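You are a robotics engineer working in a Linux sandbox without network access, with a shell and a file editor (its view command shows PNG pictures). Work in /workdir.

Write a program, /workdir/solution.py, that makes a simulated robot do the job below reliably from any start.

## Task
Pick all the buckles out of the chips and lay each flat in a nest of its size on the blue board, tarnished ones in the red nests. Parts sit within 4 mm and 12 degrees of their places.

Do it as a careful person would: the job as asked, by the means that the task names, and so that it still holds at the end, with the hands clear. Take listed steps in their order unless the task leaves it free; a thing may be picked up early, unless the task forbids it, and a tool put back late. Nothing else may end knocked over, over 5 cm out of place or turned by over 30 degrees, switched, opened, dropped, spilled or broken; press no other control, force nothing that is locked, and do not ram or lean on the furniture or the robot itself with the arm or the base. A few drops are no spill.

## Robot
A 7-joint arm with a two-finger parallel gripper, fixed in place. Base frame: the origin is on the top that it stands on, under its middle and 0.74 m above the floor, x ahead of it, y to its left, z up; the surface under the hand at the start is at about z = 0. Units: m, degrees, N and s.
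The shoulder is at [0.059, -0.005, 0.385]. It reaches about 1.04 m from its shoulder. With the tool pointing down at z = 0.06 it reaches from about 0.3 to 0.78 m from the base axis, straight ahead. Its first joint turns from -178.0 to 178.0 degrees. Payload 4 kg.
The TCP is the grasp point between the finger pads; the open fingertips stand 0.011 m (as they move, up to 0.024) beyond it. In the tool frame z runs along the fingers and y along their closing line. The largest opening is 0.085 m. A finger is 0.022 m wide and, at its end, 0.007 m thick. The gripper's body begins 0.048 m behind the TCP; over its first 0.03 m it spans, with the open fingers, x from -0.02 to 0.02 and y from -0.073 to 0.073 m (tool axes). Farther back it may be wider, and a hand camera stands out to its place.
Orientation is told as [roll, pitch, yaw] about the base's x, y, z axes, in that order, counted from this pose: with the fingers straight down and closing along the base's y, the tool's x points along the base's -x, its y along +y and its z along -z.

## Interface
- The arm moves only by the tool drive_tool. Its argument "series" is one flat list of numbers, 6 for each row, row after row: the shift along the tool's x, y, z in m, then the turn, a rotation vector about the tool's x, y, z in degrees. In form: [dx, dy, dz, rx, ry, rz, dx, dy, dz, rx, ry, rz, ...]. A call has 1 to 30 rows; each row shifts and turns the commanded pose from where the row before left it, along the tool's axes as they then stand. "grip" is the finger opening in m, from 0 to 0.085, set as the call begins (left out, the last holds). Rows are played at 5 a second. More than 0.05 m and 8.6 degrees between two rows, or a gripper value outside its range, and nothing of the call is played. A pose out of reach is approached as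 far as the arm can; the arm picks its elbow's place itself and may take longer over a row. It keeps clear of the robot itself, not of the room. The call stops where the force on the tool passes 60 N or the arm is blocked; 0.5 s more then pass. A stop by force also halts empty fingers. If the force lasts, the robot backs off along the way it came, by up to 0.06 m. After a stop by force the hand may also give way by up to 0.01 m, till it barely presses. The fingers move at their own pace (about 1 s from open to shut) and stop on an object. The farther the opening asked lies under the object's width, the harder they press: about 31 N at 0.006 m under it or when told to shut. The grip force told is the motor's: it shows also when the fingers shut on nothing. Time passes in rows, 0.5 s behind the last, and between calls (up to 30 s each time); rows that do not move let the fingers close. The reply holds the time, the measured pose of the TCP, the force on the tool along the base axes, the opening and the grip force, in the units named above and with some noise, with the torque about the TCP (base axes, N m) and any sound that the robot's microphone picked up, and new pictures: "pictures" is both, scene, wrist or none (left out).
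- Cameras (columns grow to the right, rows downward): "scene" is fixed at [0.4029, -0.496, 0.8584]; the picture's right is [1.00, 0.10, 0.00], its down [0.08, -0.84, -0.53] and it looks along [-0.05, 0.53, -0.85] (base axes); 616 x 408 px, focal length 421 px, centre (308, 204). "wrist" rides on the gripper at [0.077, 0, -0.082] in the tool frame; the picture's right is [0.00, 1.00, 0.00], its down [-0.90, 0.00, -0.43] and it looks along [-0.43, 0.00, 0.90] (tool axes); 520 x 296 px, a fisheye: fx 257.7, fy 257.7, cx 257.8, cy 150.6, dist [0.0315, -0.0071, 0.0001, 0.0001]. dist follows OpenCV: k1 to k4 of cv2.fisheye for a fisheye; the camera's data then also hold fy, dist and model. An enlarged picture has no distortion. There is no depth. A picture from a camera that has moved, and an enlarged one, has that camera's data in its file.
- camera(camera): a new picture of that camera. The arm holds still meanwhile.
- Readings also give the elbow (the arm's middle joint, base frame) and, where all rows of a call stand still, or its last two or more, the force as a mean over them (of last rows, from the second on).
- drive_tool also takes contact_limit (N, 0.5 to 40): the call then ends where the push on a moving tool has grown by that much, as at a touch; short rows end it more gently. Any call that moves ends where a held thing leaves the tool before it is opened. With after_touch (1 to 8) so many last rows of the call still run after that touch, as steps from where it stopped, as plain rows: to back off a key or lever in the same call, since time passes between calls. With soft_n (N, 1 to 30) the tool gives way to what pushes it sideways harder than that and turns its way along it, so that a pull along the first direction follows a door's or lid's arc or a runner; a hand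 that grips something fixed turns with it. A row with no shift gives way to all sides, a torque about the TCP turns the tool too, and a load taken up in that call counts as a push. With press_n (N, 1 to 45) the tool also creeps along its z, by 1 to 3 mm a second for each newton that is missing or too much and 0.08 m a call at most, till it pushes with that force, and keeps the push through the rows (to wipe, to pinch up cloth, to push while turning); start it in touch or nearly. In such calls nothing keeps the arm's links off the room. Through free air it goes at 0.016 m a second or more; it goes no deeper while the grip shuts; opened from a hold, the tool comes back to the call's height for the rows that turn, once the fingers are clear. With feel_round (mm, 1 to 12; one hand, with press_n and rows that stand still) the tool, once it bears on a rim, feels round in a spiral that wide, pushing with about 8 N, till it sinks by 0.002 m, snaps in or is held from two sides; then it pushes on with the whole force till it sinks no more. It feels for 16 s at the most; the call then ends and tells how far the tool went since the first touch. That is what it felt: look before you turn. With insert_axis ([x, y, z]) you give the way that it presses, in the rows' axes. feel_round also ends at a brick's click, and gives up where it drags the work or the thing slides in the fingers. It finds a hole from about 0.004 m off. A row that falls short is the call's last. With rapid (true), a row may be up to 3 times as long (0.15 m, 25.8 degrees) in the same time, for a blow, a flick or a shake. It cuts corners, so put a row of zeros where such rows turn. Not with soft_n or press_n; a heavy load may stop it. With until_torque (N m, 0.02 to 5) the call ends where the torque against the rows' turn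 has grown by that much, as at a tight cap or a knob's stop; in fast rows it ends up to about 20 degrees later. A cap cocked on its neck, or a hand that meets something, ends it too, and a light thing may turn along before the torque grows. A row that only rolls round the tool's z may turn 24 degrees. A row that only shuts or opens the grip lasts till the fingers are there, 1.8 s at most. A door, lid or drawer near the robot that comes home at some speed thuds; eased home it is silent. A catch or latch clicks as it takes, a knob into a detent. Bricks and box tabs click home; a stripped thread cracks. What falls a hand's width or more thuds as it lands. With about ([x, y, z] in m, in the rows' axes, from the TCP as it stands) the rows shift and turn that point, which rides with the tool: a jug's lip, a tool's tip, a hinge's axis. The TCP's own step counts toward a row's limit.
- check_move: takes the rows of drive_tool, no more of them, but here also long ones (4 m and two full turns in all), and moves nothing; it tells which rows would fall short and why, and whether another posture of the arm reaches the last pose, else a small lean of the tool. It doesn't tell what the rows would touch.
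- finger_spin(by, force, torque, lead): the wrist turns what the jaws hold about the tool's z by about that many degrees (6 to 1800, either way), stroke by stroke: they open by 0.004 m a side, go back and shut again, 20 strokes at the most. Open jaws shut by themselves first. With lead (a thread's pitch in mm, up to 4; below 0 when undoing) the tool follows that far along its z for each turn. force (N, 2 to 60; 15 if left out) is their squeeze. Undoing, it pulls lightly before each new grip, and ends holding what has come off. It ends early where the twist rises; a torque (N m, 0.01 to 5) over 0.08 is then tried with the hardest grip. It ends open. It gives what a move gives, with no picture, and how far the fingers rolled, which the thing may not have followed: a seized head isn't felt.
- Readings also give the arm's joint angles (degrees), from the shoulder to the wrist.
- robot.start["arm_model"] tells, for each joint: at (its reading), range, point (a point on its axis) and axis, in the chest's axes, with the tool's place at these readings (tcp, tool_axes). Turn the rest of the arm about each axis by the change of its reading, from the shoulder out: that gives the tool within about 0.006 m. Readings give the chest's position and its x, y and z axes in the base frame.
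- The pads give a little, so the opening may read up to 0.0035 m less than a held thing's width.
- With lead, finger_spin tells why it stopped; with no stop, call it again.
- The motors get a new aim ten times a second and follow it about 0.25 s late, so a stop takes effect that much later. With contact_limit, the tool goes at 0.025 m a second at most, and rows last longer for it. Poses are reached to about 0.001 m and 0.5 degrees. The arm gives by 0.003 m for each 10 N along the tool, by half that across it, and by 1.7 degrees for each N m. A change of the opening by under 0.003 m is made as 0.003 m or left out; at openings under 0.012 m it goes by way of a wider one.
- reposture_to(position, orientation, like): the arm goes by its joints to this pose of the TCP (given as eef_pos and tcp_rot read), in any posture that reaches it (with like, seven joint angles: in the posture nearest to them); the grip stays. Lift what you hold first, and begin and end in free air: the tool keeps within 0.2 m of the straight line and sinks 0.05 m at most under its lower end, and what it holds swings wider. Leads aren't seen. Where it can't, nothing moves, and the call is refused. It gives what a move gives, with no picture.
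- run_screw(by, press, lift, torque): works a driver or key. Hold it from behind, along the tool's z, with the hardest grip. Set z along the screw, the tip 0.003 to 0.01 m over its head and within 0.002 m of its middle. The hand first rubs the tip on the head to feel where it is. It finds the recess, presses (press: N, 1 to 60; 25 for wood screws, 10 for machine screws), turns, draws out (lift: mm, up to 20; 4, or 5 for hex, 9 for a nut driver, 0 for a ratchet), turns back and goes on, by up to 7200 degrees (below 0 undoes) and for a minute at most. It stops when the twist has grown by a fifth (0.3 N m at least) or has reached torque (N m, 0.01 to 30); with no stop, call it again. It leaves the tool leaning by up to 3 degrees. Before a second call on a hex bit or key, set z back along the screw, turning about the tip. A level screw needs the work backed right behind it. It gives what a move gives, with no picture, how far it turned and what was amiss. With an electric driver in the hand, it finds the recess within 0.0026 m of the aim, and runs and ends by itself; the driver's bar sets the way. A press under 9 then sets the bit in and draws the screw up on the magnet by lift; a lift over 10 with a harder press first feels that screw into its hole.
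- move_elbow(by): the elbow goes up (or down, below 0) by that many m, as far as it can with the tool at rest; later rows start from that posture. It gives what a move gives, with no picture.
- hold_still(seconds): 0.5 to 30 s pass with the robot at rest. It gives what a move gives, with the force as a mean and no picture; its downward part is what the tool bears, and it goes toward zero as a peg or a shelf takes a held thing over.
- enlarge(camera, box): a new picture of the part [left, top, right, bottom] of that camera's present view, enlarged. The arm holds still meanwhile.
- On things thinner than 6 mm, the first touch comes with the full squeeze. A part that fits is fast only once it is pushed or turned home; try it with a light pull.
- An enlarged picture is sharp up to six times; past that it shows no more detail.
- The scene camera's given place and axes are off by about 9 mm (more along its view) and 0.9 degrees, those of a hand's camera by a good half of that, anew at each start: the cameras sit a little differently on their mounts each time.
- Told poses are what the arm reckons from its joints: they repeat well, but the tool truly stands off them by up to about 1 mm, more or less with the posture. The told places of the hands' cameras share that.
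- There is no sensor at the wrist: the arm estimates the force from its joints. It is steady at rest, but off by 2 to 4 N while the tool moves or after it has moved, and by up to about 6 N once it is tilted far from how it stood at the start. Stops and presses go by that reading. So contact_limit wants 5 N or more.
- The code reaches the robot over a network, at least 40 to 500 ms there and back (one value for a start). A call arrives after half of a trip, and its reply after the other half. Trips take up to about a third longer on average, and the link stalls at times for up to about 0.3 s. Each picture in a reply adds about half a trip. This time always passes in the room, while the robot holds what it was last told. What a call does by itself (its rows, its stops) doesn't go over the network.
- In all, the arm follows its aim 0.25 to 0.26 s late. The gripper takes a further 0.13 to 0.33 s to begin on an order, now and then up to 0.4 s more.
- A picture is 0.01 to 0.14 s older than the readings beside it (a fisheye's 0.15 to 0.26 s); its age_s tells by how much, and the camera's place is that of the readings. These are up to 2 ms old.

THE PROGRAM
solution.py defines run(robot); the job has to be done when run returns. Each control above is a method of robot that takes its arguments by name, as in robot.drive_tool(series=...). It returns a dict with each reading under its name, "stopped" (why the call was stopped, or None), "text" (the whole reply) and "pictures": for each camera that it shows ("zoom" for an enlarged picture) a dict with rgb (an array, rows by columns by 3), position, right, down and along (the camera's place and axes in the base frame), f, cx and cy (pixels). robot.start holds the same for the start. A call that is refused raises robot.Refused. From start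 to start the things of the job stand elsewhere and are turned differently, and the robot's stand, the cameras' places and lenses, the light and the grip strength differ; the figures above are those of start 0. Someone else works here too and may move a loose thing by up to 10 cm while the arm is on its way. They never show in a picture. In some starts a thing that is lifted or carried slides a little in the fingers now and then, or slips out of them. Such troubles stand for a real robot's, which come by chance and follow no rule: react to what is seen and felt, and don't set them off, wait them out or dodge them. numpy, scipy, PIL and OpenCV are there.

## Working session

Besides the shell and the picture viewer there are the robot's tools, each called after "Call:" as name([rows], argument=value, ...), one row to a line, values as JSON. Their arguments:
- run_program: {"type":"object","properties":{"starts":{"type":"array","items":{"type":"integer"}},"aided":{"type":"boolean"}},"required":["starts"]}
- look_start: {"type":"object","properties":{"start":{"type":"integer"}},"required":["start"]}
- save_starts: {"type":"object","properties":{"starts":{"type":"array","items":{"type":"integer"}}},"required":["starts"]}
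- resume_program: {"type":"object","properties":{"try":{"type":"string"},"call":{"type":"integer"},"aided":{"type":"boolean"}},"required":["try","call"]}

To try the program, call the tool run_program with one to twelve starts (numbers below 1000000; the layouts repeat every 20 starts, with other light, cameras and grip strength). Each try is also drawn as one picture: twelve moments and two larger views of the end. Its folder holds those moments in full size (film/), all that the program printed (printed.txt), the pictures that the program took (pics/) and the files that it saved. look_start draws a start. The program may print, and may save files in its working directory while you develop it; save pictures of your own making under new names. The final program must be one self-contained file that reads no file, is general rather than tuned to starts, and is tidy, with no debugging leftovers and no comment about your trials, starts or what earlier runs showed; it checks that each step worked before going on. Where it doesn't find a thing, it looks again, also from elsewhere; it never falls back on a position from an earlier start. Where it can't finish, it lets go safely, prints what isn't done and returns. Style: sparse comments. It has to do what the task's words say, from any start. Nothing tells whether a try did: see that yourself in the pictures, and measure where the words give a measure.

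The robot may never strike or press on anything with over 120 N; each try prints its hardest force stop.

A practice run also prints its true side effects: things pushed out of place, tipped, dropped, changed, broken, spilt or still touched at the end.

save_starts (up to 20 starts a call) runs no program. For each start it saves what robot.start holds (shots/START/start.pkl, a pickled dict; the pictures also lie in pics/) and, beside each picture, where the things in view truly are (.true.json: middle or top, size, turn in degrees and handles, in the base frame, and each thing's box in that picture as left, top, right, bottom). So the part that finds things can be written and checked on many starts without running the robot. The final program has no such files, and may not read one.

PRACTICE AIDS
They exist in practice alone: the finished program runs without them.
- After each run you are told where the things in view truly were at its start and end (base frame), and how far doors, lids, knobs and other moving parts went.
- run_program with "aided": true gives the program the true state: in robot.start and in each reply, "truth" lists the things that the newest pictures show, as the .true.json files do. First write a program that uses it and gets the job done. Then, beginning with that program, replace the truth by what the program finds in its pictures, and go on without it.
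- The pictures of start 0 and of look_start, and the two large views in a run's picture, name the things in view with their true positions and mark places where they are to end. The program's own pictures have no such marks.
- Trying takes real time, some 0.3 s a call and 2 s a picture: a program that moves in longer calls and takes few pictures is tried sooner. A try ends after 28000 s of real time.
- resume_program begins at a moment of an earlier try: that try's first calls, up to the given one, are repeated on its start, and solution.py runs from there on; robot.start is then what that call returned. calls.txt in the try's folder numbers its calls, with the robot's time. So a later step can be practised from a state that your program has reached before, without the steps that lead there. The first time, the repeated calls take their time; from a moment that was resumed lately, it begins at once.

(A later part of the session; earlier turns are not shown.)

```bash
cd /workdir && cat src/e_buckle.py src/f_arm.py
```

```text
# ---------------------------------------------------------------- buckles

# Outline and slots of the large buckle in mm: half width, ends along y, corner radii. The tab is at +y.
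CONTOURS = [(22.3, -26.5, 26.5, 8.1, 13.7), (15.2, 6.1, 11.15, 2.2, 2.2),
            (16.3, -4.3, 1.1, 2.2, 2.2), (16.2, -21.3, -9.3, 3.2, 3.2)]
METAL_CONTRAST = 0.035
MAP_STEP = 0.7 * MM
FLIPPED = Pose(R=about('y', 180))


class Shape:
    """The edges of a buckle, which is a slightly arched plate."""

    def __init__(self, size):
        loops = [rounded(*contour, 1.8) for contour in CONTOURS]
        flat = np.vstack([points for points, _ in loops])
        normals = np.vstack([n * (1 if i == 0 else -1) for i, (_, n) in enumerate(loops)])
        along = flat[:, 1] / 26.5
        self.scale = SIZES[size][0] / 45
        self.upper = np.c_[flat, 2.4 - 2.0 * along ** 2 - 0.63 * along ** 4] * self.scale
        self.lower = self.upper - 2.7 * self.scale * UP
        self.normals = np.c_[normals, np.zeros(len(flat))]
        self.tangents = np.cross(UP, self.normals)
        self.outer = np.arange(len(flat)) < len(loops[0][0])
        self.metal = self.upper - 1.6 * self.scale * self.normals
        self.rim = np.vstack([self.upper[self.outer], self.lower[self.outer]])


SHAPES = {size: Shape(size) for size in SIZES}


class Buckle:
    def __init__(self, size, pose):
        self.size, self.pose, self.shape = size, pose, SHAPES[size]
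        self.score, self.covered, self.tarnish, self.tries = 0.0, 0.0, 0.0, 0

    def exposed(self, view):
        """Which edge points the picture could show, and which of them are not under a chip."""
        metal = self.pose(self.shape.metal)
        shown = view.shows(metal) & view.shows(self.pose(self.shape.upper))
        return shown, shown & (view.sample(view.colour('chip'), view.project(metal)) < 0.5)

    def faces(self, view):
        shape = self.shape
        return (shape.upper, shape.lower) if self.pose.local(view.pose.p)[2] > 0 else (shape.lower, shape.upper)

    def edges(self, view):
        near, far = self.faces(view)
        free = self.exposed(view)[1]
        wall = free & ((unit(self.pose.local(view.pose.p) - far) * self.shape.normals).sum(1) > 0.25)
        return np.vstack([near[free], far[wall]]), np.vstack([self.shape.tangents[free], self.shape.tangents[wall]])

    def fit(self, views, reaches, shift=0.003, depth=0.003, tilt=0.2):
        edges = [(view, view.pose, *self.edges(view)) for view in views]

        def moved(x):
            return Pose(self.pose.p + x[:3], turn(x[3:]) @ self.pose.R)

        def model(x):
            pose = moved(x)
            return [(view, camera, pose(points), tangents @ pose.R.T) for view, camera, points, tangents in edges]

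        self.pose = moved(fit_edges(model, np.zeros(6), [shift, shift, depth, tilt, tilt, 0.15],
                                    np.array(reaches) * MM, METAL_CONTRAST))
        return self.judge(views)

    def judge(self, views):
        """Scores the pose from below 0 to about 1 by the edges that the pictures show at it."""
        scores, covered, tarnish = [], [], []
        for view in views:
            shown, free = self.exposed(view)
            tangents = self.shape.tangents[free] @ self.pose.R.T
            near, far = (edge_support(view, self.pose(face[free]), tangents, METAL_CONTRAST) for face in self.faces(view))
            wall = (unit(self.pose.local(view.pose.p)) * self.shape.normals[free]).sum(1) > 0
            support = np.where(wall, np.maximum(near, (near + 2 * far) / 3), near)
            scores.append((1.4 * (support - 0.3).sum() - 0.08 * (shown & ~free).sum()) / max(shown.sum(), 0.7 * len(shown)))
            covered.append(1 - free.sum() / max(shown.sum(), 1))
            tarnish.append(view.sample(view.colour('tarnish'), view.project(self.pose(self.shape.metal[free]))).mean()
                         if free.any() else 0)
        self.score, self.covered, self.tarnish = np.mean(scores), np.mean(covered), np.mean(tarnish)
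        return self

    def at(self, pose):
        moved = copy.copy(self)
        moved.pose = pose
        return moved

    def refit(self, views, **spread):
        return self.at(self.pose).fit(views, (1.5, 1.0, 0.8), **spread).fit(views, (0.6, 0.5, 0.4), **spread)

    @property
    def kind(self):
        return 'tarnished' if self.size == 'small' and self.tarnish > 0.055 else self.size

    def __repr__(self):  # DEV
        return f'<{self.kind} {(self.pose.p / MM).round(1)} yaw {self.pose.yaw:.1f} tilt {self.pose.tilt:.1f} s {self.score:.2f} c {self.covered:.2f} b {self.tarnish:.2f}>'  # DEV


def direction_field(view, grid):
    """The picture's edges on the grid, as strength times the cosine and sine of twice their direction."""
    pixels = view.project(grid)
    blur = max(0.5, 0.35 * np.linalg.norm(pixels[1, 0] - pixels[0, 0]))
    image = view.sample(cv2.GaussianBlur(np.log(view.rgb + 20), (0, 0), blur), pixels)
    gy, gx = np.gradient(image, axis=(0, 1))
    field = np.dstack([(gx * gx - gy * gy).mean(2), 2 * (gx * gy).mean(2)])
    energy = (gx * gx + gy * gy).mean(2)
    field /= (energy + 0.15 * cv2.GaussianBlur(energy, (0, 0), 2) + 0.05 ** 2)[..., None]
    coloured = np.maximum(view.colour('chip'), view.colour('board'))
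    open_to_view = view.shows(grid.reshape(-1, 3)).reshape(grid.shape[:2])
    return field * (open_to_view * (1 - cv2.erode(view.sample(coloured, pixels), np.ones((3, 3)))))[..., None]


def templates(size, slanted):
    """Maps from a buckle's plane to the grid, for all turns and, if slanted, foreshortenings."""
    squeezes = [(1, 0)] + [(0.87, a) for a in range(0, 180, 45)] * slanted + [(0.74, a) for a in range(0, 180, 30)] * slanted
    for (factor, direction), yaw in itertools.product(squeezes, range(0, 360, 6 if size == 'small' else 5)):
        along = about('z', direction)[:2, 0]
        yield (np.eye(2) - (1 - factor) * np.outer(along, along)) @ about('z', yaw)[:2, :2]


def poses_for(shape, mapping, centre, eye):
    """The level pose for a plain turn, else the two tilted ones that look like the mapping from the eye."""
    u, factors, vt = np.linalg.svd(mapping)
    level = np.eye(3)
    level[:2, :2] = u @ vt
    if factors[1] > 0.99:
        return [Pose(centre - shape.scale * UP, level)]
    sight, axis = unit(eye - centre), np.r_[u[:, 0], 0]
    facing = turn(swing(UP, sight))
    slant = np.arccos(np.clip(factors[1] * np.sqrt(1 - (sight[:2] @ u[:, 1]) ** 2), 0, 1))
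    return [Pose(centre - shape.scale * UP, facing @ turn(axis * s * slant) @ level) for s in (-1, 1)]


def search(view, centre, half, sizes, slanted=('small',), places=12, choices=2):
    """The buckles that the picture shows round the centre, the clearest first."""
    grid = floor_grid(centre, half + 0.036, MAP_STEP, centre[2])
    count, side = len(grid), fft.next_fast_len(len(grid), True)
    spectrum = fft.rfft2(cv2.GaussianBlur(direction_field(view, grid), (0, 0), 0.7).astype(np.float32).transpose(2, 0, 1), (side, side))
    margin = int(0.036 / MAP_STEP)
    inner = (slice(margin, count - margin),) * 2
    proposals = []
    for size in sizes:
        shape, mappings = SHAPES[size], list(templates(size, size in slanted))
        best, which = np.full((2, count - 2 * margin, count - 2 * margin), -1.0), np.zeros((2, *grid[inner].shape[:2]), int)
        for index, mapping in enumerate(mappings):
            tangents = unit(shape.tangents[:, :2] @ mapping.T)
            column, row = np.round(-shape.upper[:, :2] @ mapping.T / MAP_STEP).astype(int).T
            stamp = np.zeros((2, side, side), np.float32)
            stamp[:, row, column] = tangents[:, 1] ** 2 - tangents[:, 0] ** 2, -2 * tangents[:, 0] * tangents[:, 1]
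            score = fft.irfft2((spectrum * fft.rfft2(stamp)).sum(0), (side, side))[inner] / len(tangents)
            layer = int(np.linalg.det(mapping) < 0.99)
            which[layer][score > best[layer]] = index
            np.maximum(best[layer], score, out=best[layer])
        for scores, indices in zip(best, which):
            for row, column in zip(*np.nonzero((scores == cv2.dilate(scores, np.ones((5, 5)))) & (scores > 0.09))):
                proposals.append((scores[row, column] * (shape.scale / MM) ** 0.5, size,
                                  mappings[indices[row, column]], grid[inner][row, column]))
    proposals.sort(key=lambda proposal: -proposal[0])
    found, tried = [], []
    for _, size, mapping, place in proposals:
        if len(tried) >= places * choices:
            break
        if (sum(apart(place, other) < 0.012 for other in tried) >= choices
                or any(b.score > 0.55 and apart(place, b.pose.p) < 0.6 * SIZES[b.size][1] for b in found)):
            continue
        tried.append(place)
        for pose in poses_for(SHAPES[size], mapping, place, view.pose.p):
            found.append(Buckle(size, pose).fit([view], (1.3, 1.0, 0.8), depth=0.002))
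            found[-1].fit([view], (0.7, 0.5), depth=0.002)
    return distinct(found)


def find_held(view, expected):
    """The buckle in the fingers, which may have slid and swung between the pads."""
    points, tangents = (part[::2] for part in (expected.shape.upper, expected.shape.tangents))
    shifts = np.array([(x, 0, z) for x in range(-8, 9) for z in range(-6, 9, 2)]) * MM @ view.tool.R.T
    seen = expected.exposed(view)[0][::2]
    proposals = []
    for pitch in range(-35, 36, 7):
        pose = Pose(expected.pose.p, turn(view.tool.R[:, 1] * np.radians(pitch)) @ expected.pose.R)
        _, normals = view.outline(pose(points[seen]), tangents[seen] @ pose.R.T)
        strength = view.edge_strength(view.project(pose(points[seen]) + shifts[:, None]), normals)
        support = (strength ** 2 / (strength ** 2 + METAL_CONTRAST ** 2)).sum(1)
        proposals += [(support[i], pose.shifted(shifts[i])) for i in np.argsort(support)[-2:]]
    poses = [expected.pose] + [pose for _, pose in sorted(proposals, key=lambda proposal: -proposal[0])[:4]]
    return max((expected.at(pose).refit([view], depth=0.002) for pose in poses), key=lambda buckle: buckle.score)


def distinct(buckles):
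    kept = []
    for buckle in sorted(buckles, key=lambda b: -b.score):
        if all(apart(buckle.pose.p, k.pose.p) > 0.35 * (SIZES[k.size][0] + SIZES[buckle.size][0]) for k in kept):
            kept.append(buckle)
    return kept


# ---------------------------------------------------------------- moving and looking

class Setback(Exception):
    """A step did not work; the job can go on from a new look."""


class Arm:
    def __init__(self, robot, room):
        self.robot, self.room = robot, room
        self.reply = robot.start
        self.mount, self.gains = np.zeros(6), np.ones(3)
        self.held = None
        self.wound = 180 + self.reply['joint angles'][6]
        self.track_winding()

    @property
    def pose(self):
        R = Rotation.from_euler('xyz', self.reply['tcp_rot'], degrees=True).as_matrix()
        return Pose(self.reply['eef_pos'], R @ DOWN)

    @property
    def tip(self):
        return self.pose((0, 0, fingertip(self.opening)))

    @property
    def opening(self):
        return float(np.clip(self.reply['width'], 0, WIDE_OPEN))

    def track_winding(self, path=()):
        for pose in [*path, self.pose]:
            self.wound += wrap(winding(pose) - self.wound)

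    def follow(self, path, rest=0, grip=None, **options):
        """Drives through the poses; returns why it stopped short, if it did."""
        if grip is not None:
            options['grip'] = float(np.clip(grip, 0, WIDE_OPEN))
        rows = rows_along(self.pose, path) + [[0.0] * 6] * rest
        for i in range(0, len(rows), 30):
            self.reply = self.robot.drive_tool(series=sum(rows[i:i + 30], []), **options)
            options.pop('grip', None)
            done = path[i:i + 30]
            stopped = self.reply['stopped']
            if stopped and done:
                misses = [np.linalg.norm(p.p - self.pose.p) + 0.1 * np.linalg.norm(p.R - self.pose.R) for p in done]
                done = done[:int(np.argmin(misses))]
            self.track_winding(done)
            note('    at', self.pose.p.round(4), self.reply['tcp_rot'], 'h', round(self.wound), 'q', np.round(self.reply['joint angles']).astype(int), 'F', self.reply['force'], 'w', self.reply['width'], self.reply['grip_force'], (stopped or '')[:90])  # DEV
            if stopped:
                return stopped
        return None

    def move(self, goal, step=0.03, **options):
        return self.follow(between(self.pose, goal, step, 6), **options)

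    def settle(self, goal, step=0.01, tolerance=0.4 * MM, **options):
        for _ in range(3):
            miss = self.pose.inverse() @ goal
            if np.linalg.norm(miss.p) < tolerance and np.linalg.norm(turn_vector(miss.R)) < 0.006:
                break
            stopped = self.move(goal, step, rest=1, **options)
            if stopped:
                return stopped
        return None

    def grip(self, opening):
        return self.follow([], rest=2, grip=opening)

    def can_follow(self, path):
        """Asks the controller; long paths are thinned to the rows that it takes."""
        keep = np.unique(np.linspace(0, len(path) - 1, min(len(path), 30)).round().astype(int))
        try:
            reply = self.robot.check_move(series=sum(rows_along(self.pose, [path[i] for i in keep]), []))
        except self.robot.Refused:
            return False
        if reply.get('would fall short'): note('    check:', str(reply['would fall short'])[:160])  # DEV
        return not reply.get('would fall short')

    def routes(self, goal, opening):
        """Free ways to the goal, the short and unwound ones first."""
        start = self.pose
        hubs = []
        if self.room.tray:
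            low = max(min(start.p[2], goal.p[2]), 0.06)
            for x, y in ((-0.05, -0.02), (-0.17, 0.02), (-0.03, -0.17)):
                hubs += [self.room.tray.pose((x, y, z)) for z in (low, max(start.p[2], goal.p[2], 0.13))]
        hubs += [(start.p + goal.p) / 2 + 0.08 * UP, (0.45, 0, 0.33)]
        upright = [aimed(lean_and_heading(pose.R)[1]) for pose in (start, goal)]
        vias = [[]] + [[Pose(hub, R) for R in turns] for hub in hubs
                       for turns in ([start.R], [goal.R], [start.R, goal.R], upright, [start.R, *upright, goal.R])]
        load = self.held.pose(self.held.shape.rim[::4]) if self.held else np.zeros((0, 3))
        floor = min(0.012, *(self.room.clearance(pose, opening, load) for pose in (start, goal))) - MM
        options = []
        for via in vias:
            stops = [start, *via, goal]
            length = sum(np.linalg.norm(a.p - b.p) for a, b in zip(stops, stops[1:])) + 0.03 * len(via)
            for end in winding(goal) + np.array([-360, 0, 360]):
                if -25 < end < 400:
                    strain = max(0, 25 - end) * 8 + max(0, end - 365) * 5
                    options.append((length + (abs(end - self.wound) + strain) / 400, len(options), stops, end))
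        for _, _, stops, end in sorted(options):
            twists = [wrap(lean_and_heading(b.R)[1] - lean_and_heading(a.R)[1]) for a, b in zip(stops, stops[1:])]
            swept = sum(wrap(azimuth(b) - azimuth(a)) for a, b in zip(stops, stops[1:]))
            twists[int(np.argmax(np.abs(twists)))] += 360 * round((end - self.wound - sum(twists) + swept) / 360)
            path = [p for a, b, t in zip(stops, stops[1:], twists) for p in between(a, b, 0.035, 8, t)]
            if all(map(within_reach, path[1:-1])) and all(self.room.clearance(p, opening, load) > floor for p in path):
                yield path

    def route(self, goal, then=(), opening=None):
        """A way to the goal from which the arm can go on through the further poses, or None."""
        for path in itertools.islice(self.routes(goal, self.opening if opening is None else opening), 4):
            onward = [p for a, b in zip([goal, *then], then) for p in between(a, b, 0.03, 8)]
            if self.can_follow(path + onward):
                return path
        return None

    def travel(self, goal, then=(), grip=None):
        """Goes to the goal if there is a way."""
        path = self.route(goal, then, grip)
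        if path:
            self.insist(self.follow(path, rest=1, grip=grip))
        return bool(path)

    @staticmethod
    def insist(stopped):
        if stopped:
            raise Setback(stopped)

    def view_of(self, reply, name):
        self.shot = reply  # DEV
        return View(reply['pictures'][name], self.pose, self.opening, self.mount, self.gains)

    def wide_view(self):
        return self.view_of(self.robot.camera(camera='wrist'), 'wrist')

    def close_view(self, point, radius):
        """An enlarged wrist picture of a ball round the point."""
        lens = View(self.robot.start['pictures']['wrist'])
        camera = self.pose @ CAMERA
        half = int(np.clip(lens.f * np.arctan(radius / np.linalg.norm(point - camera.p)), 44, lens.size[1] // 2))
        x, y = np.clip(lens.project(point, camera), half, lens.size - half).astype(int).tolist()
        return self.view_of(self.robot.enlarge(camera='wrist', box=[x - half, y - half, x + half, y + half]), 'zoom')

    def viewpoints(self, point, distance, heading=None, slant=0.0):
        """Tool poses that show the point above the fingers; slant is the wished angle from straight down."""
        heading = lean_and_heading(self.pose.R)[1] if heading is None else heading
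        sight = CAMERA.R @ about('x', 10)[:, 2]
        options = sorted((abs(change) + 3 * abs(extra) + 200 * (scale - 1), change, extra, scale)
                         for change in range(-180, 180, 15) for extra in (0, -10, 10, 20, 30, 45, 60, -20, -30)
                         for scale in (1, 1.25, 1.6))
        for _, change, extra, scale in options:
            R = aimed(heading + change, 15.5 - slant - extra)
            tool = Pose(point - R @ (CAMERA.p + sight * distance * scale), R)
            if (within_reach(tool) and 10 < winding(tool) and self.room.clearance(tool, WIDE_OPEN) > 0.015
                    and not hidden(tool(CAMERA.p), point + 0.02 * np.r_[np.eye(3)[:2], -np.eye(3)[:2]], [BASE_PLATE]).any()):
                yield tool

    def face(self, point, distance, heading=None, slant=0.0):
        for tool in itertools.islice(self.viewpoints(point, distance, heading, slant), 0, 40, 4):
            path = self.route(tool, opening=WIDE_OPEN)
            if path and not self.follow(path, rest=2, grip=WIDE_OPEN):
                return
        raise Setback('no place to look from')

    def look_at(self, point, distance, radius, heading=None, slant=0.0):
        self.face(point, distance, heading, slant)
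        return self.close_view(point, radius)
```

```bash
cd /workdir && cat src/g_grip.py src/h_job.py
```

```text
# ---------------------------------------------------------------- grips

PLAY = 0.006
SQUEEZE = 0.007
SHORTFALLS = np.array([0, 2, 5, 8, 11, 14, 17, 23, 26, 29, 31]) * MM


class Grip:
    """Where the hand stands in a buckle's frame.

    The fingers close across the heading; their deepest point lies along it from the middle, and sink lower."""

    def __init__(self, size, heading, lean, along, sink):
        rim, R = SHAPES[size].rim, aimed(heading, lean)
        self.size, self.heading, self.lean, self.along, self.sink = size, heading, lean, along, sink
        across = rim @ R[:, 1]
        self.width = np.ptp(across) + 0.25 * MM
        tip = fingertip(self.width)
        deepest = about('z', heading) @ (along, 0, -sink) + R[:, 1] * (across.max() + across.min()) / 2
        self.tool = Pose(deepest - R @ (-PAD * np.clip(lean / 25, -1, 1), 0, tip), R)
        local = self.tool.local(rim)
        depth = np.minimum(PAD - abs(local[:, 0]), tip - local[:, 2])
        sides = [across > across.max() - 0.2 * MM, across < across.min() + 0.2 * MM]
        self.bite = min(depth[side].max() for side in sides)
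        self.span = min((depth[side] > 0.2 * MM).sum() for side in sides) * 0.9 * SHAPES[size].scale

    @property
    def weakness(self):
        return (max(0, 3.5 - self.bite / MM) + 0.25 * max(0, 8 - self.span / MM)
                + (abs(self.along) / SIZES[self.size][1] * 3) ** 2)

    def __repr__(self):  # DEV
        return f'<grip h {self.heading:.0f} lean {self.lean:.0f} along {self.along / MM:.1f} sink {self.sink / MM:.1f} bite {self.bite / MM:.1f} span {self.span / MM:.1f}>'  # DEV


def ways_out(room, tool, openings):
    """Poses through which the hand gets from just above the board into free air, the farthest first."""
    beyond = BASE_PLATE[1, :2] - tool.p[:2]
    for back in (UP, -tool.R[:, 2], unit(-tool.R[:, 2] * (1, 1, 0)), np.eye(3)[beyond.argmin()]):
        for reach in (0.04, 0.025):
            way = [tool.shifted(reach * back + 0.01 * UP), tool.shifted(reach * back), tool.shifted(reach / 3 * back)]
            if all(room.admits(pose, *openings) for pose in way):
                return way[:2]
    return None


class Placement:
    """How a hand that holds a buckle so brings it to a nest, or short of it where the base plate is in the way."""

    def __init__(self, room, nest, hold, width, short=0.0):
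        self.nest, self.short, self.way = nest, short, None
        self.seat = nest.seat @ Pose((0, short, 0))
        seated = room.board.pose @ self.seat @ hold.inverse()
        openings = (width, width + PLAY)
        tips = seated(np.vstack([Hand.at(opening).tips for opening in openings]))
        self.clear = max(WALL_TOP - tips[:, 2].min(), WALL_TOP - SEAT) + 1.2 * MM
        self.drop = max(room.rise(tips), (WALL_TOP - SEAT) * (short > 0), 0) + 0.4 * MM
        near, release = seated.shifted(self.clear * UP), seated.shifted(self.drop * UP)
        if room.admits(near, width) and room.admits(release, *openings):
            out = ways_out(room, near, openings)
            self.way = out and [*out, near, release]

    @property
    def cost(self):
        return self.drop / 0.003 + (self.short > 0) * 5 + self.short / 0.008


def diagonals(size):
    rim = SHAPES[size].upper[:, :2]
    spans = rim[:, None] - rim[None]
    longest = spans.reshape(-1, 2)[np.linalg.norm(spans, axis=2).argmax()]
    return [sign * bearing(longest) + side for sign in (1, -1) for side in (90, -90)]


def table_grips(size):
    """The grips that can be taken of a buckle on the table."""
    half, sink = SIZES[size][1] / 2, SIZES[size][2] / 2
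    grips = [Grip(size, heading, lean, along * half, sink) for heading in (90, 270, 0, 180)
             for lean in (0, 35, 40, 45, 50, 54, 58, 62) for along in np.arange(-0.5, 0.55, 0.125)]
    grips += [Grip(size, heading, lean, 0, sink) for heading in diagonals(size) for lean in range(45, 64, 3)]
    return [grip for grip in grips if grip.bite > 1.1 * MM]


def nest_grips(room, nest):
    """The table grips with which a buckle gets to the nest, the best first, with their costs."""
    if nest.grips is None:
        options = []
        for grip in table_grips(nest.size):
            for short in SHORTFALLS[:1 if nest.size != 'small' or sum(cost < 8 for cost, _ in options) else None]:
                placement = Placement(room, nest, grip.tool.inverse(), grip.width, short)
                if placement.way:
                    tightest = min(room.body_gap(tool, grip.width + PLAY) for tool in placement.way)
                    options.append((grip.weakness + placement.cost + max(0, grip.lean - 50) / 10
                                    + max(0, 0.007 - tightest) / 0.002, grip))
                    break
        nest.grips = sorted(options, key=lambda option: option[0])[:12]
        note('grips for', nest.kind, (room.board.pose(nest.place) / MM).round(), [(round(c, 1), g) for c, g in nest.grips[:2]])  # DEV
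    return nest.grips


def pick_grips(room, buckle, views, others):
    """The grips for a buckle wherever it lies, the best first, each with the tool's pose and the chips in its way."""
    frame = buckle.pose if buckle.pose.R[2, 2] > 0 else buckle.pose @ FLIPPED
    size, options = buckle.size, []
    among_chips = room.tray.holds(frame.p)
    for heading in (90, 270, 0, 180):
        down = -frame.R[2] @ about('z', heading)
        upright = np.degrees(np.arctan2(-down[0], -down[2]))
        for extra, along, sink in itertools.product((0, 15, 30, 45), np.arange(-0.75, 0.8, 0.125), (0, MM, 2.5 * MM)):
            grip = Grip(size, heading, upright + extra, along * SIZES[size][1] / 2, SIZES[size][2] / 2 + sink)
            tool = frame @ grip.tool
            if grip.bite < 1.1 * MM or not within_reach(tool):
                continue
            hand = Hand.at(grip.width + PLAY)
            soles = tool(hand.soles)
            rise = room.rise(tool(hand.tips))
            if rise > 1.2 * MM:
                continue
            chips = 0.0
            if among_chips:
                seen = colour_map(views, 'chip', np.c_[soles[:, :2], np.maximum(soles[:, 2], 0.012)][None])[0][0]
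                chips = ((0.25 + seen) * np.maximum(CHIP_TOP - soles[:, 2], 0)).mean() / MM
            crowded = sum(box_gap(other.pose.local(soles), np.outer((-0.5, 0.5), SIZES[other.size]) - [[0, 0, 0.01], [0, 0, 0]]).min() < MM
                          for other in others if apart(other.pose.p, frame.p) < 0.08)
            options.append((grip.weakness + 0.7 * chips + 4 * crowded + extra / 20 + 4 * abs(tool.R[2, 1])
                            + 1.5 * (heading % 180 == 0) + 0.3 * (heading == 270), grip, tool.shifted(max(rise - 0.3 * MM, 0) * UP), chips))
    return [option[1:] for option in sorted(options, key=lambda option: option[0])]


def approach(tool):
    """The direction nearest to straight up that runs along the pads."""
    return unit(UP - tool.R[:, 1] * tool.R[2, 1])


def shove_way(room, start, end):
    """Poses that bring the shut fingertips' leading edge from the start to the end, as square to that line as can be."""
    direction = unit(end - start)
    tips = Hand.at(0).tips
    choices = itertools.product(range(-60, 61, 5), (*range(40, 62, 5), 63, 65, 66, 67))
    for skew, lean in sorted(choices, key=lambda choice: abs(choice[0]) + abs(choice[1] - 50) / 3):
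        R = aimed(bearing(-direction) + skew, lean)
        points = tips @ R.T
        lowest = points[:, 2].min()
        low = points[points[:, 2] < lowest + 1.5 * MM]
        lead = low[low @ direction > (low @ direction).max() - 0.3 * MM].mean(0)
        first, last = (Pose(point - (lead[0], lead[1], lowest), R) for point in (start, end))
        if room.admits(last, 0) and room.admits(first, 0):
            out = ways_out(room, first, (0,))
            if out:
                yield [*out, first, last]


# ---------------------------------------------------------------- the job

KINDS = ('large', 'medium', 'small', 'tarnished')
STATIONS = [(x, y) for y in (-0.23, -0.27) for x in (0.40, 0.47, 0.33, 0.54)]


class Job:
    def __init__(self, robot):
        self.room = Room()
        self.arm = Arm(robot, self.room)
        self.loose = []

    def open_nests(self, kind=None):
        return [nest for nest in self.room.board.nests if not nest.filled and kind in (None, nest.kind)]

    # -------- finding things

    def find_kit(self):
        arm, room = self.arm, self.room
        scene = View(arm.robot.start['pictures']['scene'])
        room.tray = Tray.find([scene])
        arm.insist(arm.move(arm.pose.at_height(max(0.34, arm.pose.p[2]))))
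        places = [room.tray.pose((0, -0.02, 0.32))] if room.tray else []
        views = []
        for place in places + [about('z', angle) @ (0.45, 0, 0.34) for angle in (0, 30, -30, -60)]:
            for heading in (240, 180, 130):
                if arm.travel(Pose(place, aimed(bearing(place - SHOULDER) + heading)), grip=WIDE_OPEN):
                    views.append(arm.wide_view())
            room.tray, room.board = Tray.find(views), Board.find(views + [scene])
            if room.tray and room.board:
                room.sheet = Sheet(room.board)
                arm.gains = room.tray.gains(views)
                if self.calibrate():
                    room.tray.align(views, (0.005, 0.002))
                    return
            room.board = None
        raise Setback('the tray and the board were not found')

    def calibrate(self):
        arm, board = self.arm, self.room.board
        views = [arm.look_at(board.pose((*place, SEAT)), 0.24, 0.105, board.pose.yaw + heading, slant)
                 for heading, place, slant in ((180, (0.06, 0.0), 15), (270, (0.0, 0.05), 0),
                                               (90, (-0.03, 0.05), 0), (0, (0.07, 0.05), 15))]
        if not board.calibrate(views, arm.mount):
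            return False
        self.room.sheet = Sheet(board)
        views = []
        for x in (0.0, 0.25):
            arm.face(board.pose((x, 0.17, 0.03)), 0.42, board.pose.yaw + 90, 30)
            views.append(arm.wide_view())
        self.room.sheet.align(views)
        note('sheet', board.pose.local(self.room.sheet.foot.p).round(3), round(wrap(self.room.sheet.foot.yaw - board.pose.yaw), 1))  # DEV
        return True

    def scan(self, centre, heading=None, slant=0.0, least=0.25):
        """Looks round the centre and adds the buckles there to the loose ones."""
        view = self.arm.look_at(centre, 0.34, 0.1, heading, slant)
        sizes = {nest.size for nest in self.open_nests()}
        seated = [self.room.board.pose(nest.place) for nest in self.room.board.nests if nest.filled]
        found = [buckle for buckle in search(view, centre, 0.085, sorted(sizes), places=14)
                 if buckle.score > least and all(apart(buckle.pose.p, place) > 0.008 for place in seated)]
        self.loose = distinct(self.loose + found)
        return found

    def survey_tray(self, turn_by=0, slant=0.0, least=0.25):
        tray = self.room.tray.pose
        for x, y in ((-1, 1), (0, 1), (1, 1), (1, -1), (0, -1), (-1, -1)):
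            self.scan(tray((0.112 * x, 0.064 * y, 0.017)), tray.yaw - 90 + turn_by, slant, least)
        note('survey', len(self.loose), *[f'\n   {b}' for b in self.loose])  # DEV

    def inspect(self, expected):
        """The buckle as a close look finds it, with the pictures."""
        arm, size, views = self.arm, expected.size, []
        candidates = [expected]
        for turn_by, slant in ((0, 0), (50, 20)):
            heading = lean_and_heading(arm.pose.R)[1] + turn_by
            views.append(arm.look_at(expected.pose.p, 0.15, 0.75 * SIZES[size][1] + 0.012, heading, slant))
            candidates = [buckle.refit(views) for buckle in candidates]
            if max(buckle.score for buckle in candidates) < 0.75:
                found = search(views[-1], expected.pose.p, 0.016, [size], [size], places=3, choices=3)
                candidates += [buckle.refit(views) for buckle in found]
            buckle = max(candidates, key=lambda candidate: candidate.score)
            note('  seen', buckle, truth(self, buckle.pose.p))  # DEV
            if buckle.score > 0.6:
                break
        buckle.tries = expected.tries
        return buckle, views

    # -------- moving one buckle

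    def handle(self, expected):
        """Brings a buckle one step on; where it ends up joins the loose ones until it is seen seated."""
        buckle, views = self.inspect(expected)
        if buckle.score < 0.2:
            self.scan(expected.pose.p * (1, 1, 0) + 0.015 * UP)
            return
        board = self.room.board
        nest = board.nest_near(buckle.pose.p)
        if nest.kind == buckle.kind and not nest.filled and apart(board.pose(nest.place), buckle.pose.p) < 0.05:
            pass
        nests = [n for n in self.open_nests(buckle.kind) if apart(board.pose(n.place), buckle.pose.p) < 0.04]
        if nests:
            nest = max(nests, key=lambda n: n.tries)
            lying = (board.seen_in(views[-1], buckle.pose.p) @ nest.seat).inverse() @ buckle.pose
            note('  in nest', (lying.p / MM).round(1), round(lying.yaw, 1), round(lying.tilt, 1), truth(self, buckle.pose.p, nest))  # DEV
            if np.abs(lying.p).max() < 2 * MM and lying.tilt < 5 and abs(lying.yaw) < 5:
                nest.filled = True
                return
            if self.shove(buckle, nest, lying):
                return
        if not self.open_nests(buckle.kind):
            return
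        buckle.tries += 1
        planned = self.pick(buckle, views)
        if not self.place(planned):
            self.set_down()

    def target(self, kind):
        """The open nest of that kind that is hardest to reach and has been tried least."""
        nests = [nest for nest in self.open_nests(kind) if nest_grips(self.room, nest)]
        if not nests:
            raise Setback('no nest in reach')
        return max(nests, key=lambda nest: (-(nest.tries // 3), nest.grips[0][0]))

    def pick(self, buckle, views):
        """Lifts the buckle; returns the nest that the grip was chosen for, if any."""
        arm, room = self.arm, self.room
        options = [(None, *option) for option in pick_grips(room, buckle, views, self.loose)[:60:3]]
        if room.ground(buckle.pose.p[None])[0] == 0 and buckle.pose.tilt < 8:
            buckle.pose = Pose(buckle.pose.at_height(SIZES[buckle.size][2] / 2).p, about('z', buckle.pose.yaw))
            nest = self.target(buckle.kind)
            options = [(nest, grip, buckle.pose @ grip.tool, 0) for cost, grip in nest.grips
                       if cost < nest.grips[0][0] + 2] + options
        for nest, grip, tool, chips in options:
            hover = tool.shifted(0.035 * approach(tool))
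            if (room.admits(tool, grip.width, grip.width + PLAY) and room.admits(hover, grip.width + PLAY)
                    and arm.travel(hover, [tool], grip.width + 0.03)):
                break
        else:
            self.loose.append(buckle)
            raise Setback('no grip in reach')
        note('  grip', grip, 'chips', round(chips, 1), 'for', nest and nest.place[:2])  # DEV
        view = arm.close_view(buckle.pose.p, 0.75 * SIZES[buckle.size][1] + 0.008)
        hold = tool.inverse() @ buckle.pose
        again = buckle.refit([view], shift=0.002, depth=0.0005, tilt=0.03)
        note('  again', again)  # DEV
        self.loose.append(buckle)
        if again.score < 0.35 * buckle.score:
            raise Setback('the buckle has moved')
        tool = tool.shifted((again.pose.p - buckle.pose.p) * (1, 1, 0))
        back = approach(tool)
        arm.insist(arm.move(tool.shifted(0.012 * back), 0.012, rest=1, grip=grip.width + PLAY))
        arm.settle(tool.shifted(0.012 * back))
        arm.move(tool, 0.003, rest=2, contact_limit=16)
        arm.grip(grip.width - SQUEEZE)
        caught = abs(arm.opening - grip.width) < 1.6 * MM
        note('  closed', round(arm.opening / MM, 1), 'of', round(grip.width / MM, 1), 'high', round((arm.pose.p - tool.p) @ back / MM, 1))  # DEV
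        if not caught:
            arm.grip(grip.width + PLAY)
            arm.move(hover)
            raise Setback('the fingers missed')
        hold = arm.pose.inverse() @ buckle.pose
        self.loose.remove(buckle)
        arm.held = buckle.at(Pose(hold.p * (1, 0, 1), hold.R))
        arm.insist(arm.move(hover, 0.01, rest=2))
        if room.tray.holds(buckle.pose.p) and (buckle.covered > 0.02 or buckle.score < 0.7):
            self.shed()
        self.check_hold()
        return nest

    def shed(self):
        """Tips the held buckle over the tray, so that chips on it fall back."""
        arm, room = self.arm, self.room
        start, centre = arm.pose, arm.pose(arm.held.pose.p)
        inside = room.tray.pose.local(centre).clip((-0.12, -0.08, 0.05), (0.12, 0.08, 0.05))
        slope = np.degrees(np.arcsin((start @ arm.held.pose).R[:, 2] @ np.cross(start.R[:, 1], UP)))
        for angle, turn_by in itertools.product((55, -40), (0, 45, -45, 90, -90, 135, -135, 180)):
            heading = lean_and_heading(start.R)[1] + turn_by
            level, tipped = (Pose(room.tray.pose(inside) - R @ arm.held.pose.p, R) for R in (aimed(heading), aimed(heading, angle)))
            if room.admits(tipped, arm.opening) and 10 < winding(tipped) < 350 and arm.travel(tipped):
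                shake = [tipped.shifted(s * 0.006 * tipped.R[:, 0]) for s in (1, -1, 1, -1, 0)]
                arm.insist(arm.follow(shake, rest=2))
                return

    def check_hold(self):
        """Measures where the buckle sits in the fingers; returns the picture."""
        arm = self.arm
        expected = arm.held.at(arm.pose @ arm.held.pose)
        view = arm.close_view(expected.pose.p, 0.75 * SIZES[expected.size][1] + 0.016)
        seen = expected.refit([view], depth=0.001)
        if seen.score < 0.7:
            seen = max(seen, find_held(view, expected), key=lambda buckle: buckle.score)
        change = expected.pose.inverse() @ seen.pose  # DEV
        note('  held', seen, 'change', (change.p / MM).round(1), np.degrees(turn_vector(change.R)).round(1), truth(self, seen.pose.p))  # DEV
        if seen.score > 0.3:
            arm.held = seen.at(arm.pose.inverse() @ seen.pose)
        return view

    def place(self, planned):
        """Lays the held buckle in a nest, if the grip allows it."""
        arm, room = self.arm, self.room
        options = [Placement(room, nest, arm.held.pose, arm.opening) for nest in self.open_nests(arm.held.kind)]
        options = [p for p in options if p.way and (p.nest is planned or p.drop < DIRECT_DROP)]
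        options.sort(key=lambda p: (p.nest is not planned, p.cost))
        if planned and not any(p.nest is planned for p in options):
            shorts = (Placement(room, planned, arm.held.pose, arm.opening, short) for short in SHORTFALLS[1:])
            options = list(itertools.islice((p for p in shorts if p.way), 3)) + options
        placement = next((p for p in options if arm.travel(p.way[0], p.way[1:])), None)
        if placement is None:
            return False
        nest, (free, far, near, _) = placement.nest, placement.way
        nest.tries += 1
        note('  place', nest.kind, nest.place[:2], 'drop', round(placement.drop / MM, 1), 'short', placement.short)  # DEV
        look = near.shifted(0.005 * unit(far.p - near.p))
        arm.insist(arm.follow(between(arm.pose, far, 0.02, 6) + between(far, look, 0.01, 6), rest=2))
        view = self.check_hold()
        board = room.board.seen_in(view, room.board.pose(nest.place))
        note('  board off', (room.board.pose.local(board(nest.place)) - nest.place).round(4))  # DEV
        final = Placement(room, nest, arm.held.pose, arm.opening, placement.short)
        seated = board @ final.seat @ arm.held.pose.inverse()
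        arm.insist(arm.settle(seated.shifted(final.clear * UP), 0.004, 0.3 * MM))
        if final.drop < final.clear - 0.3 * MM:
            arm.move(seated.shifted(final.drop * UP), 0.002, rest=2, contact_limit=8)
        note('  release high', round((arm.pose.p[2] - seated.p[2]) / MM, 1), 'off', ((arm.pose.p - seated.p)[:2] / MM).round(1))  # DEV
        self.release(board @ final.seat)
        arm.insist(arm.follow([near, *between(near, far, 0.012, 6), free]))
        return True

    def release(self, pose):
        arm = self.arm
        self.loose.append(arm.held.at(pose))
        arm.held = None
        arm.grip(arm.opening + PLAY)

    def set_down(self):
        """Lays the held buckle on the table, turned so that it can be gripped for its nest."""
        arm, room = self.arm, self.room
        held = arm.held
        grips = [grip for _, grip in self.target(held.kind).grips[:1]]
        options = []
        for (x, y), yaw in itertools.product(STATIONS, range(0, 360, 15)):
            lying = Pose(room.board.pose((x, y, SIZES[held.size][2] / 2)), about('z', yaw))
            tool, regrip = lying @ held.pose.inverse(), lying @ grips[0].tool
            crowded = any(apart(other.pose.p, lying.p) < 0.07 for other in self.loose)
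            if not crowded and room.admits(regrip, grips[0].width + 0.03) and within_reach(tool):
                span = np.linalg.norm(wrist_of(regrip) - SHOULDER)
                options.append((abs(winding(tool) - arm.wound) / 150 + abs(winding(regrip) - winding(tool)) / 150
                                + abs(span - 0.45) / 0.1 + 5 * (not 25 < winding(regrip) < 345), len(options), lying, tool))
        for _, _, lying, tool in sorted(options)[:12]:
            points = np.vstack([Hand.at(arm.opening).soles, held.pose(held.shape.rim)])
            tool = tool.shifted((room.rise(tool(points)) + 0.5 * MM) * UP)
            hover = tool.shifted(0.035 * UP)
            if room.admits(tool, arm.opening + PLAY) and arm.travel(hover, [tool]):
                arm.insist(arm.move(tool.shifted(0.006 * UP), 0.012))
                arm.move(tool, 0.002, rest=2, contact_limit=8)
                self.release(lying)
                arm.insist(arm.move(hover, 0.015))
                return
        raise Setback('no place to lay it down')

    def shove(self, buckle, nest, lying):
        """Pushes a buckle that lies short of its nest toward it with the shut fingers."""
        arm, room = self.arm, self.room
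        if not (lying.p[1] > 1.5 * MM and abs(lying.p[0]) < 0.008 and abs(lying.yaw) < 30 and lying.tilt < 40):
            return False
        seat = room.board.pose @ nest.seat
        tail = lying(buckle.shape.rim)[:, 1].max()
        last = max(SIZES[nest.size][1] / 2 + 0.3 * MM, tail - 0.016)
        start, end = (seat((lying.p[0], y, 0)) * (1, 1, 0) + (WALL_TOP + 0.5 * MM) * UP for y in (tail + 0.005, last))
        for way in itertools.islice(shove_way(room, start, end), 8):
            if arm.travel(way[0], way[1:], grip=0):
                note('  shove', round(tail / MM, 1), 'to', round(last / MM, 1), 'lean', np.degrees(np.linalg.norm(lean_and_heading(way[0].R)[0])).round(), 'skew', round(wrap(lean_and_heading(way[0].R)[1] - seat.yaw - 90)))  # DEV
                free, far, first, final = way
                nest.tries += 1
                self.loose.append(buckle.at(seat @ Pose((0, last - SIZES[nest.size][1] / 2, 0))))
                arm.insist(arm.follow(between(arm.pose, far, 0.02, 6) + between(far, first, 0.01, 6), rest=1))
                arm.settle(first)
                arm.move(final, 0.002, rest=2, contact_limit=8)
                arm.insist(arm.follow(between(arm.pose, first, 0.008, 6) + between(first, far, 0.012, 6) + [free]))
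                return True
        return False

    def recover(self):
        arm = self.arm
        if arm.held:
            place = arm.tip
            arm.grip(arm.opening + PLAY)
            arm.held = None
            arm.move(arm.pose.shifted(0.03 * UP))
            self.scan(place * (1, 1, 0) + 0.015 * UP)

    def work(self):
        for _ in range(120):
            self.loose = [buckle for buckle in self.loose if buckle.tries < 6]
            if not self.loose or not self.open_nests():
                return
            buckle = min(self.loose, key=lambda b: (self.room.tray.holds(b.pose.p), b.tries, KINDS.index(b.kind), -b.score))
            self.loose.remove(buckle)
            note('HANDLE', buckle, 'open', len(self.open_nests()))  # DEV
            try:
                self.handle(buckle)
            except Setback as setback:
                note('SETBACK', str(setback)[:100])  # DEV
                self.recover()

    def run(self):
        self.find_kit()
        self.survey_tray()
        self.work()


DIRECT_DROP = 0.012


def run(robot):
    Job(robot).run()
```

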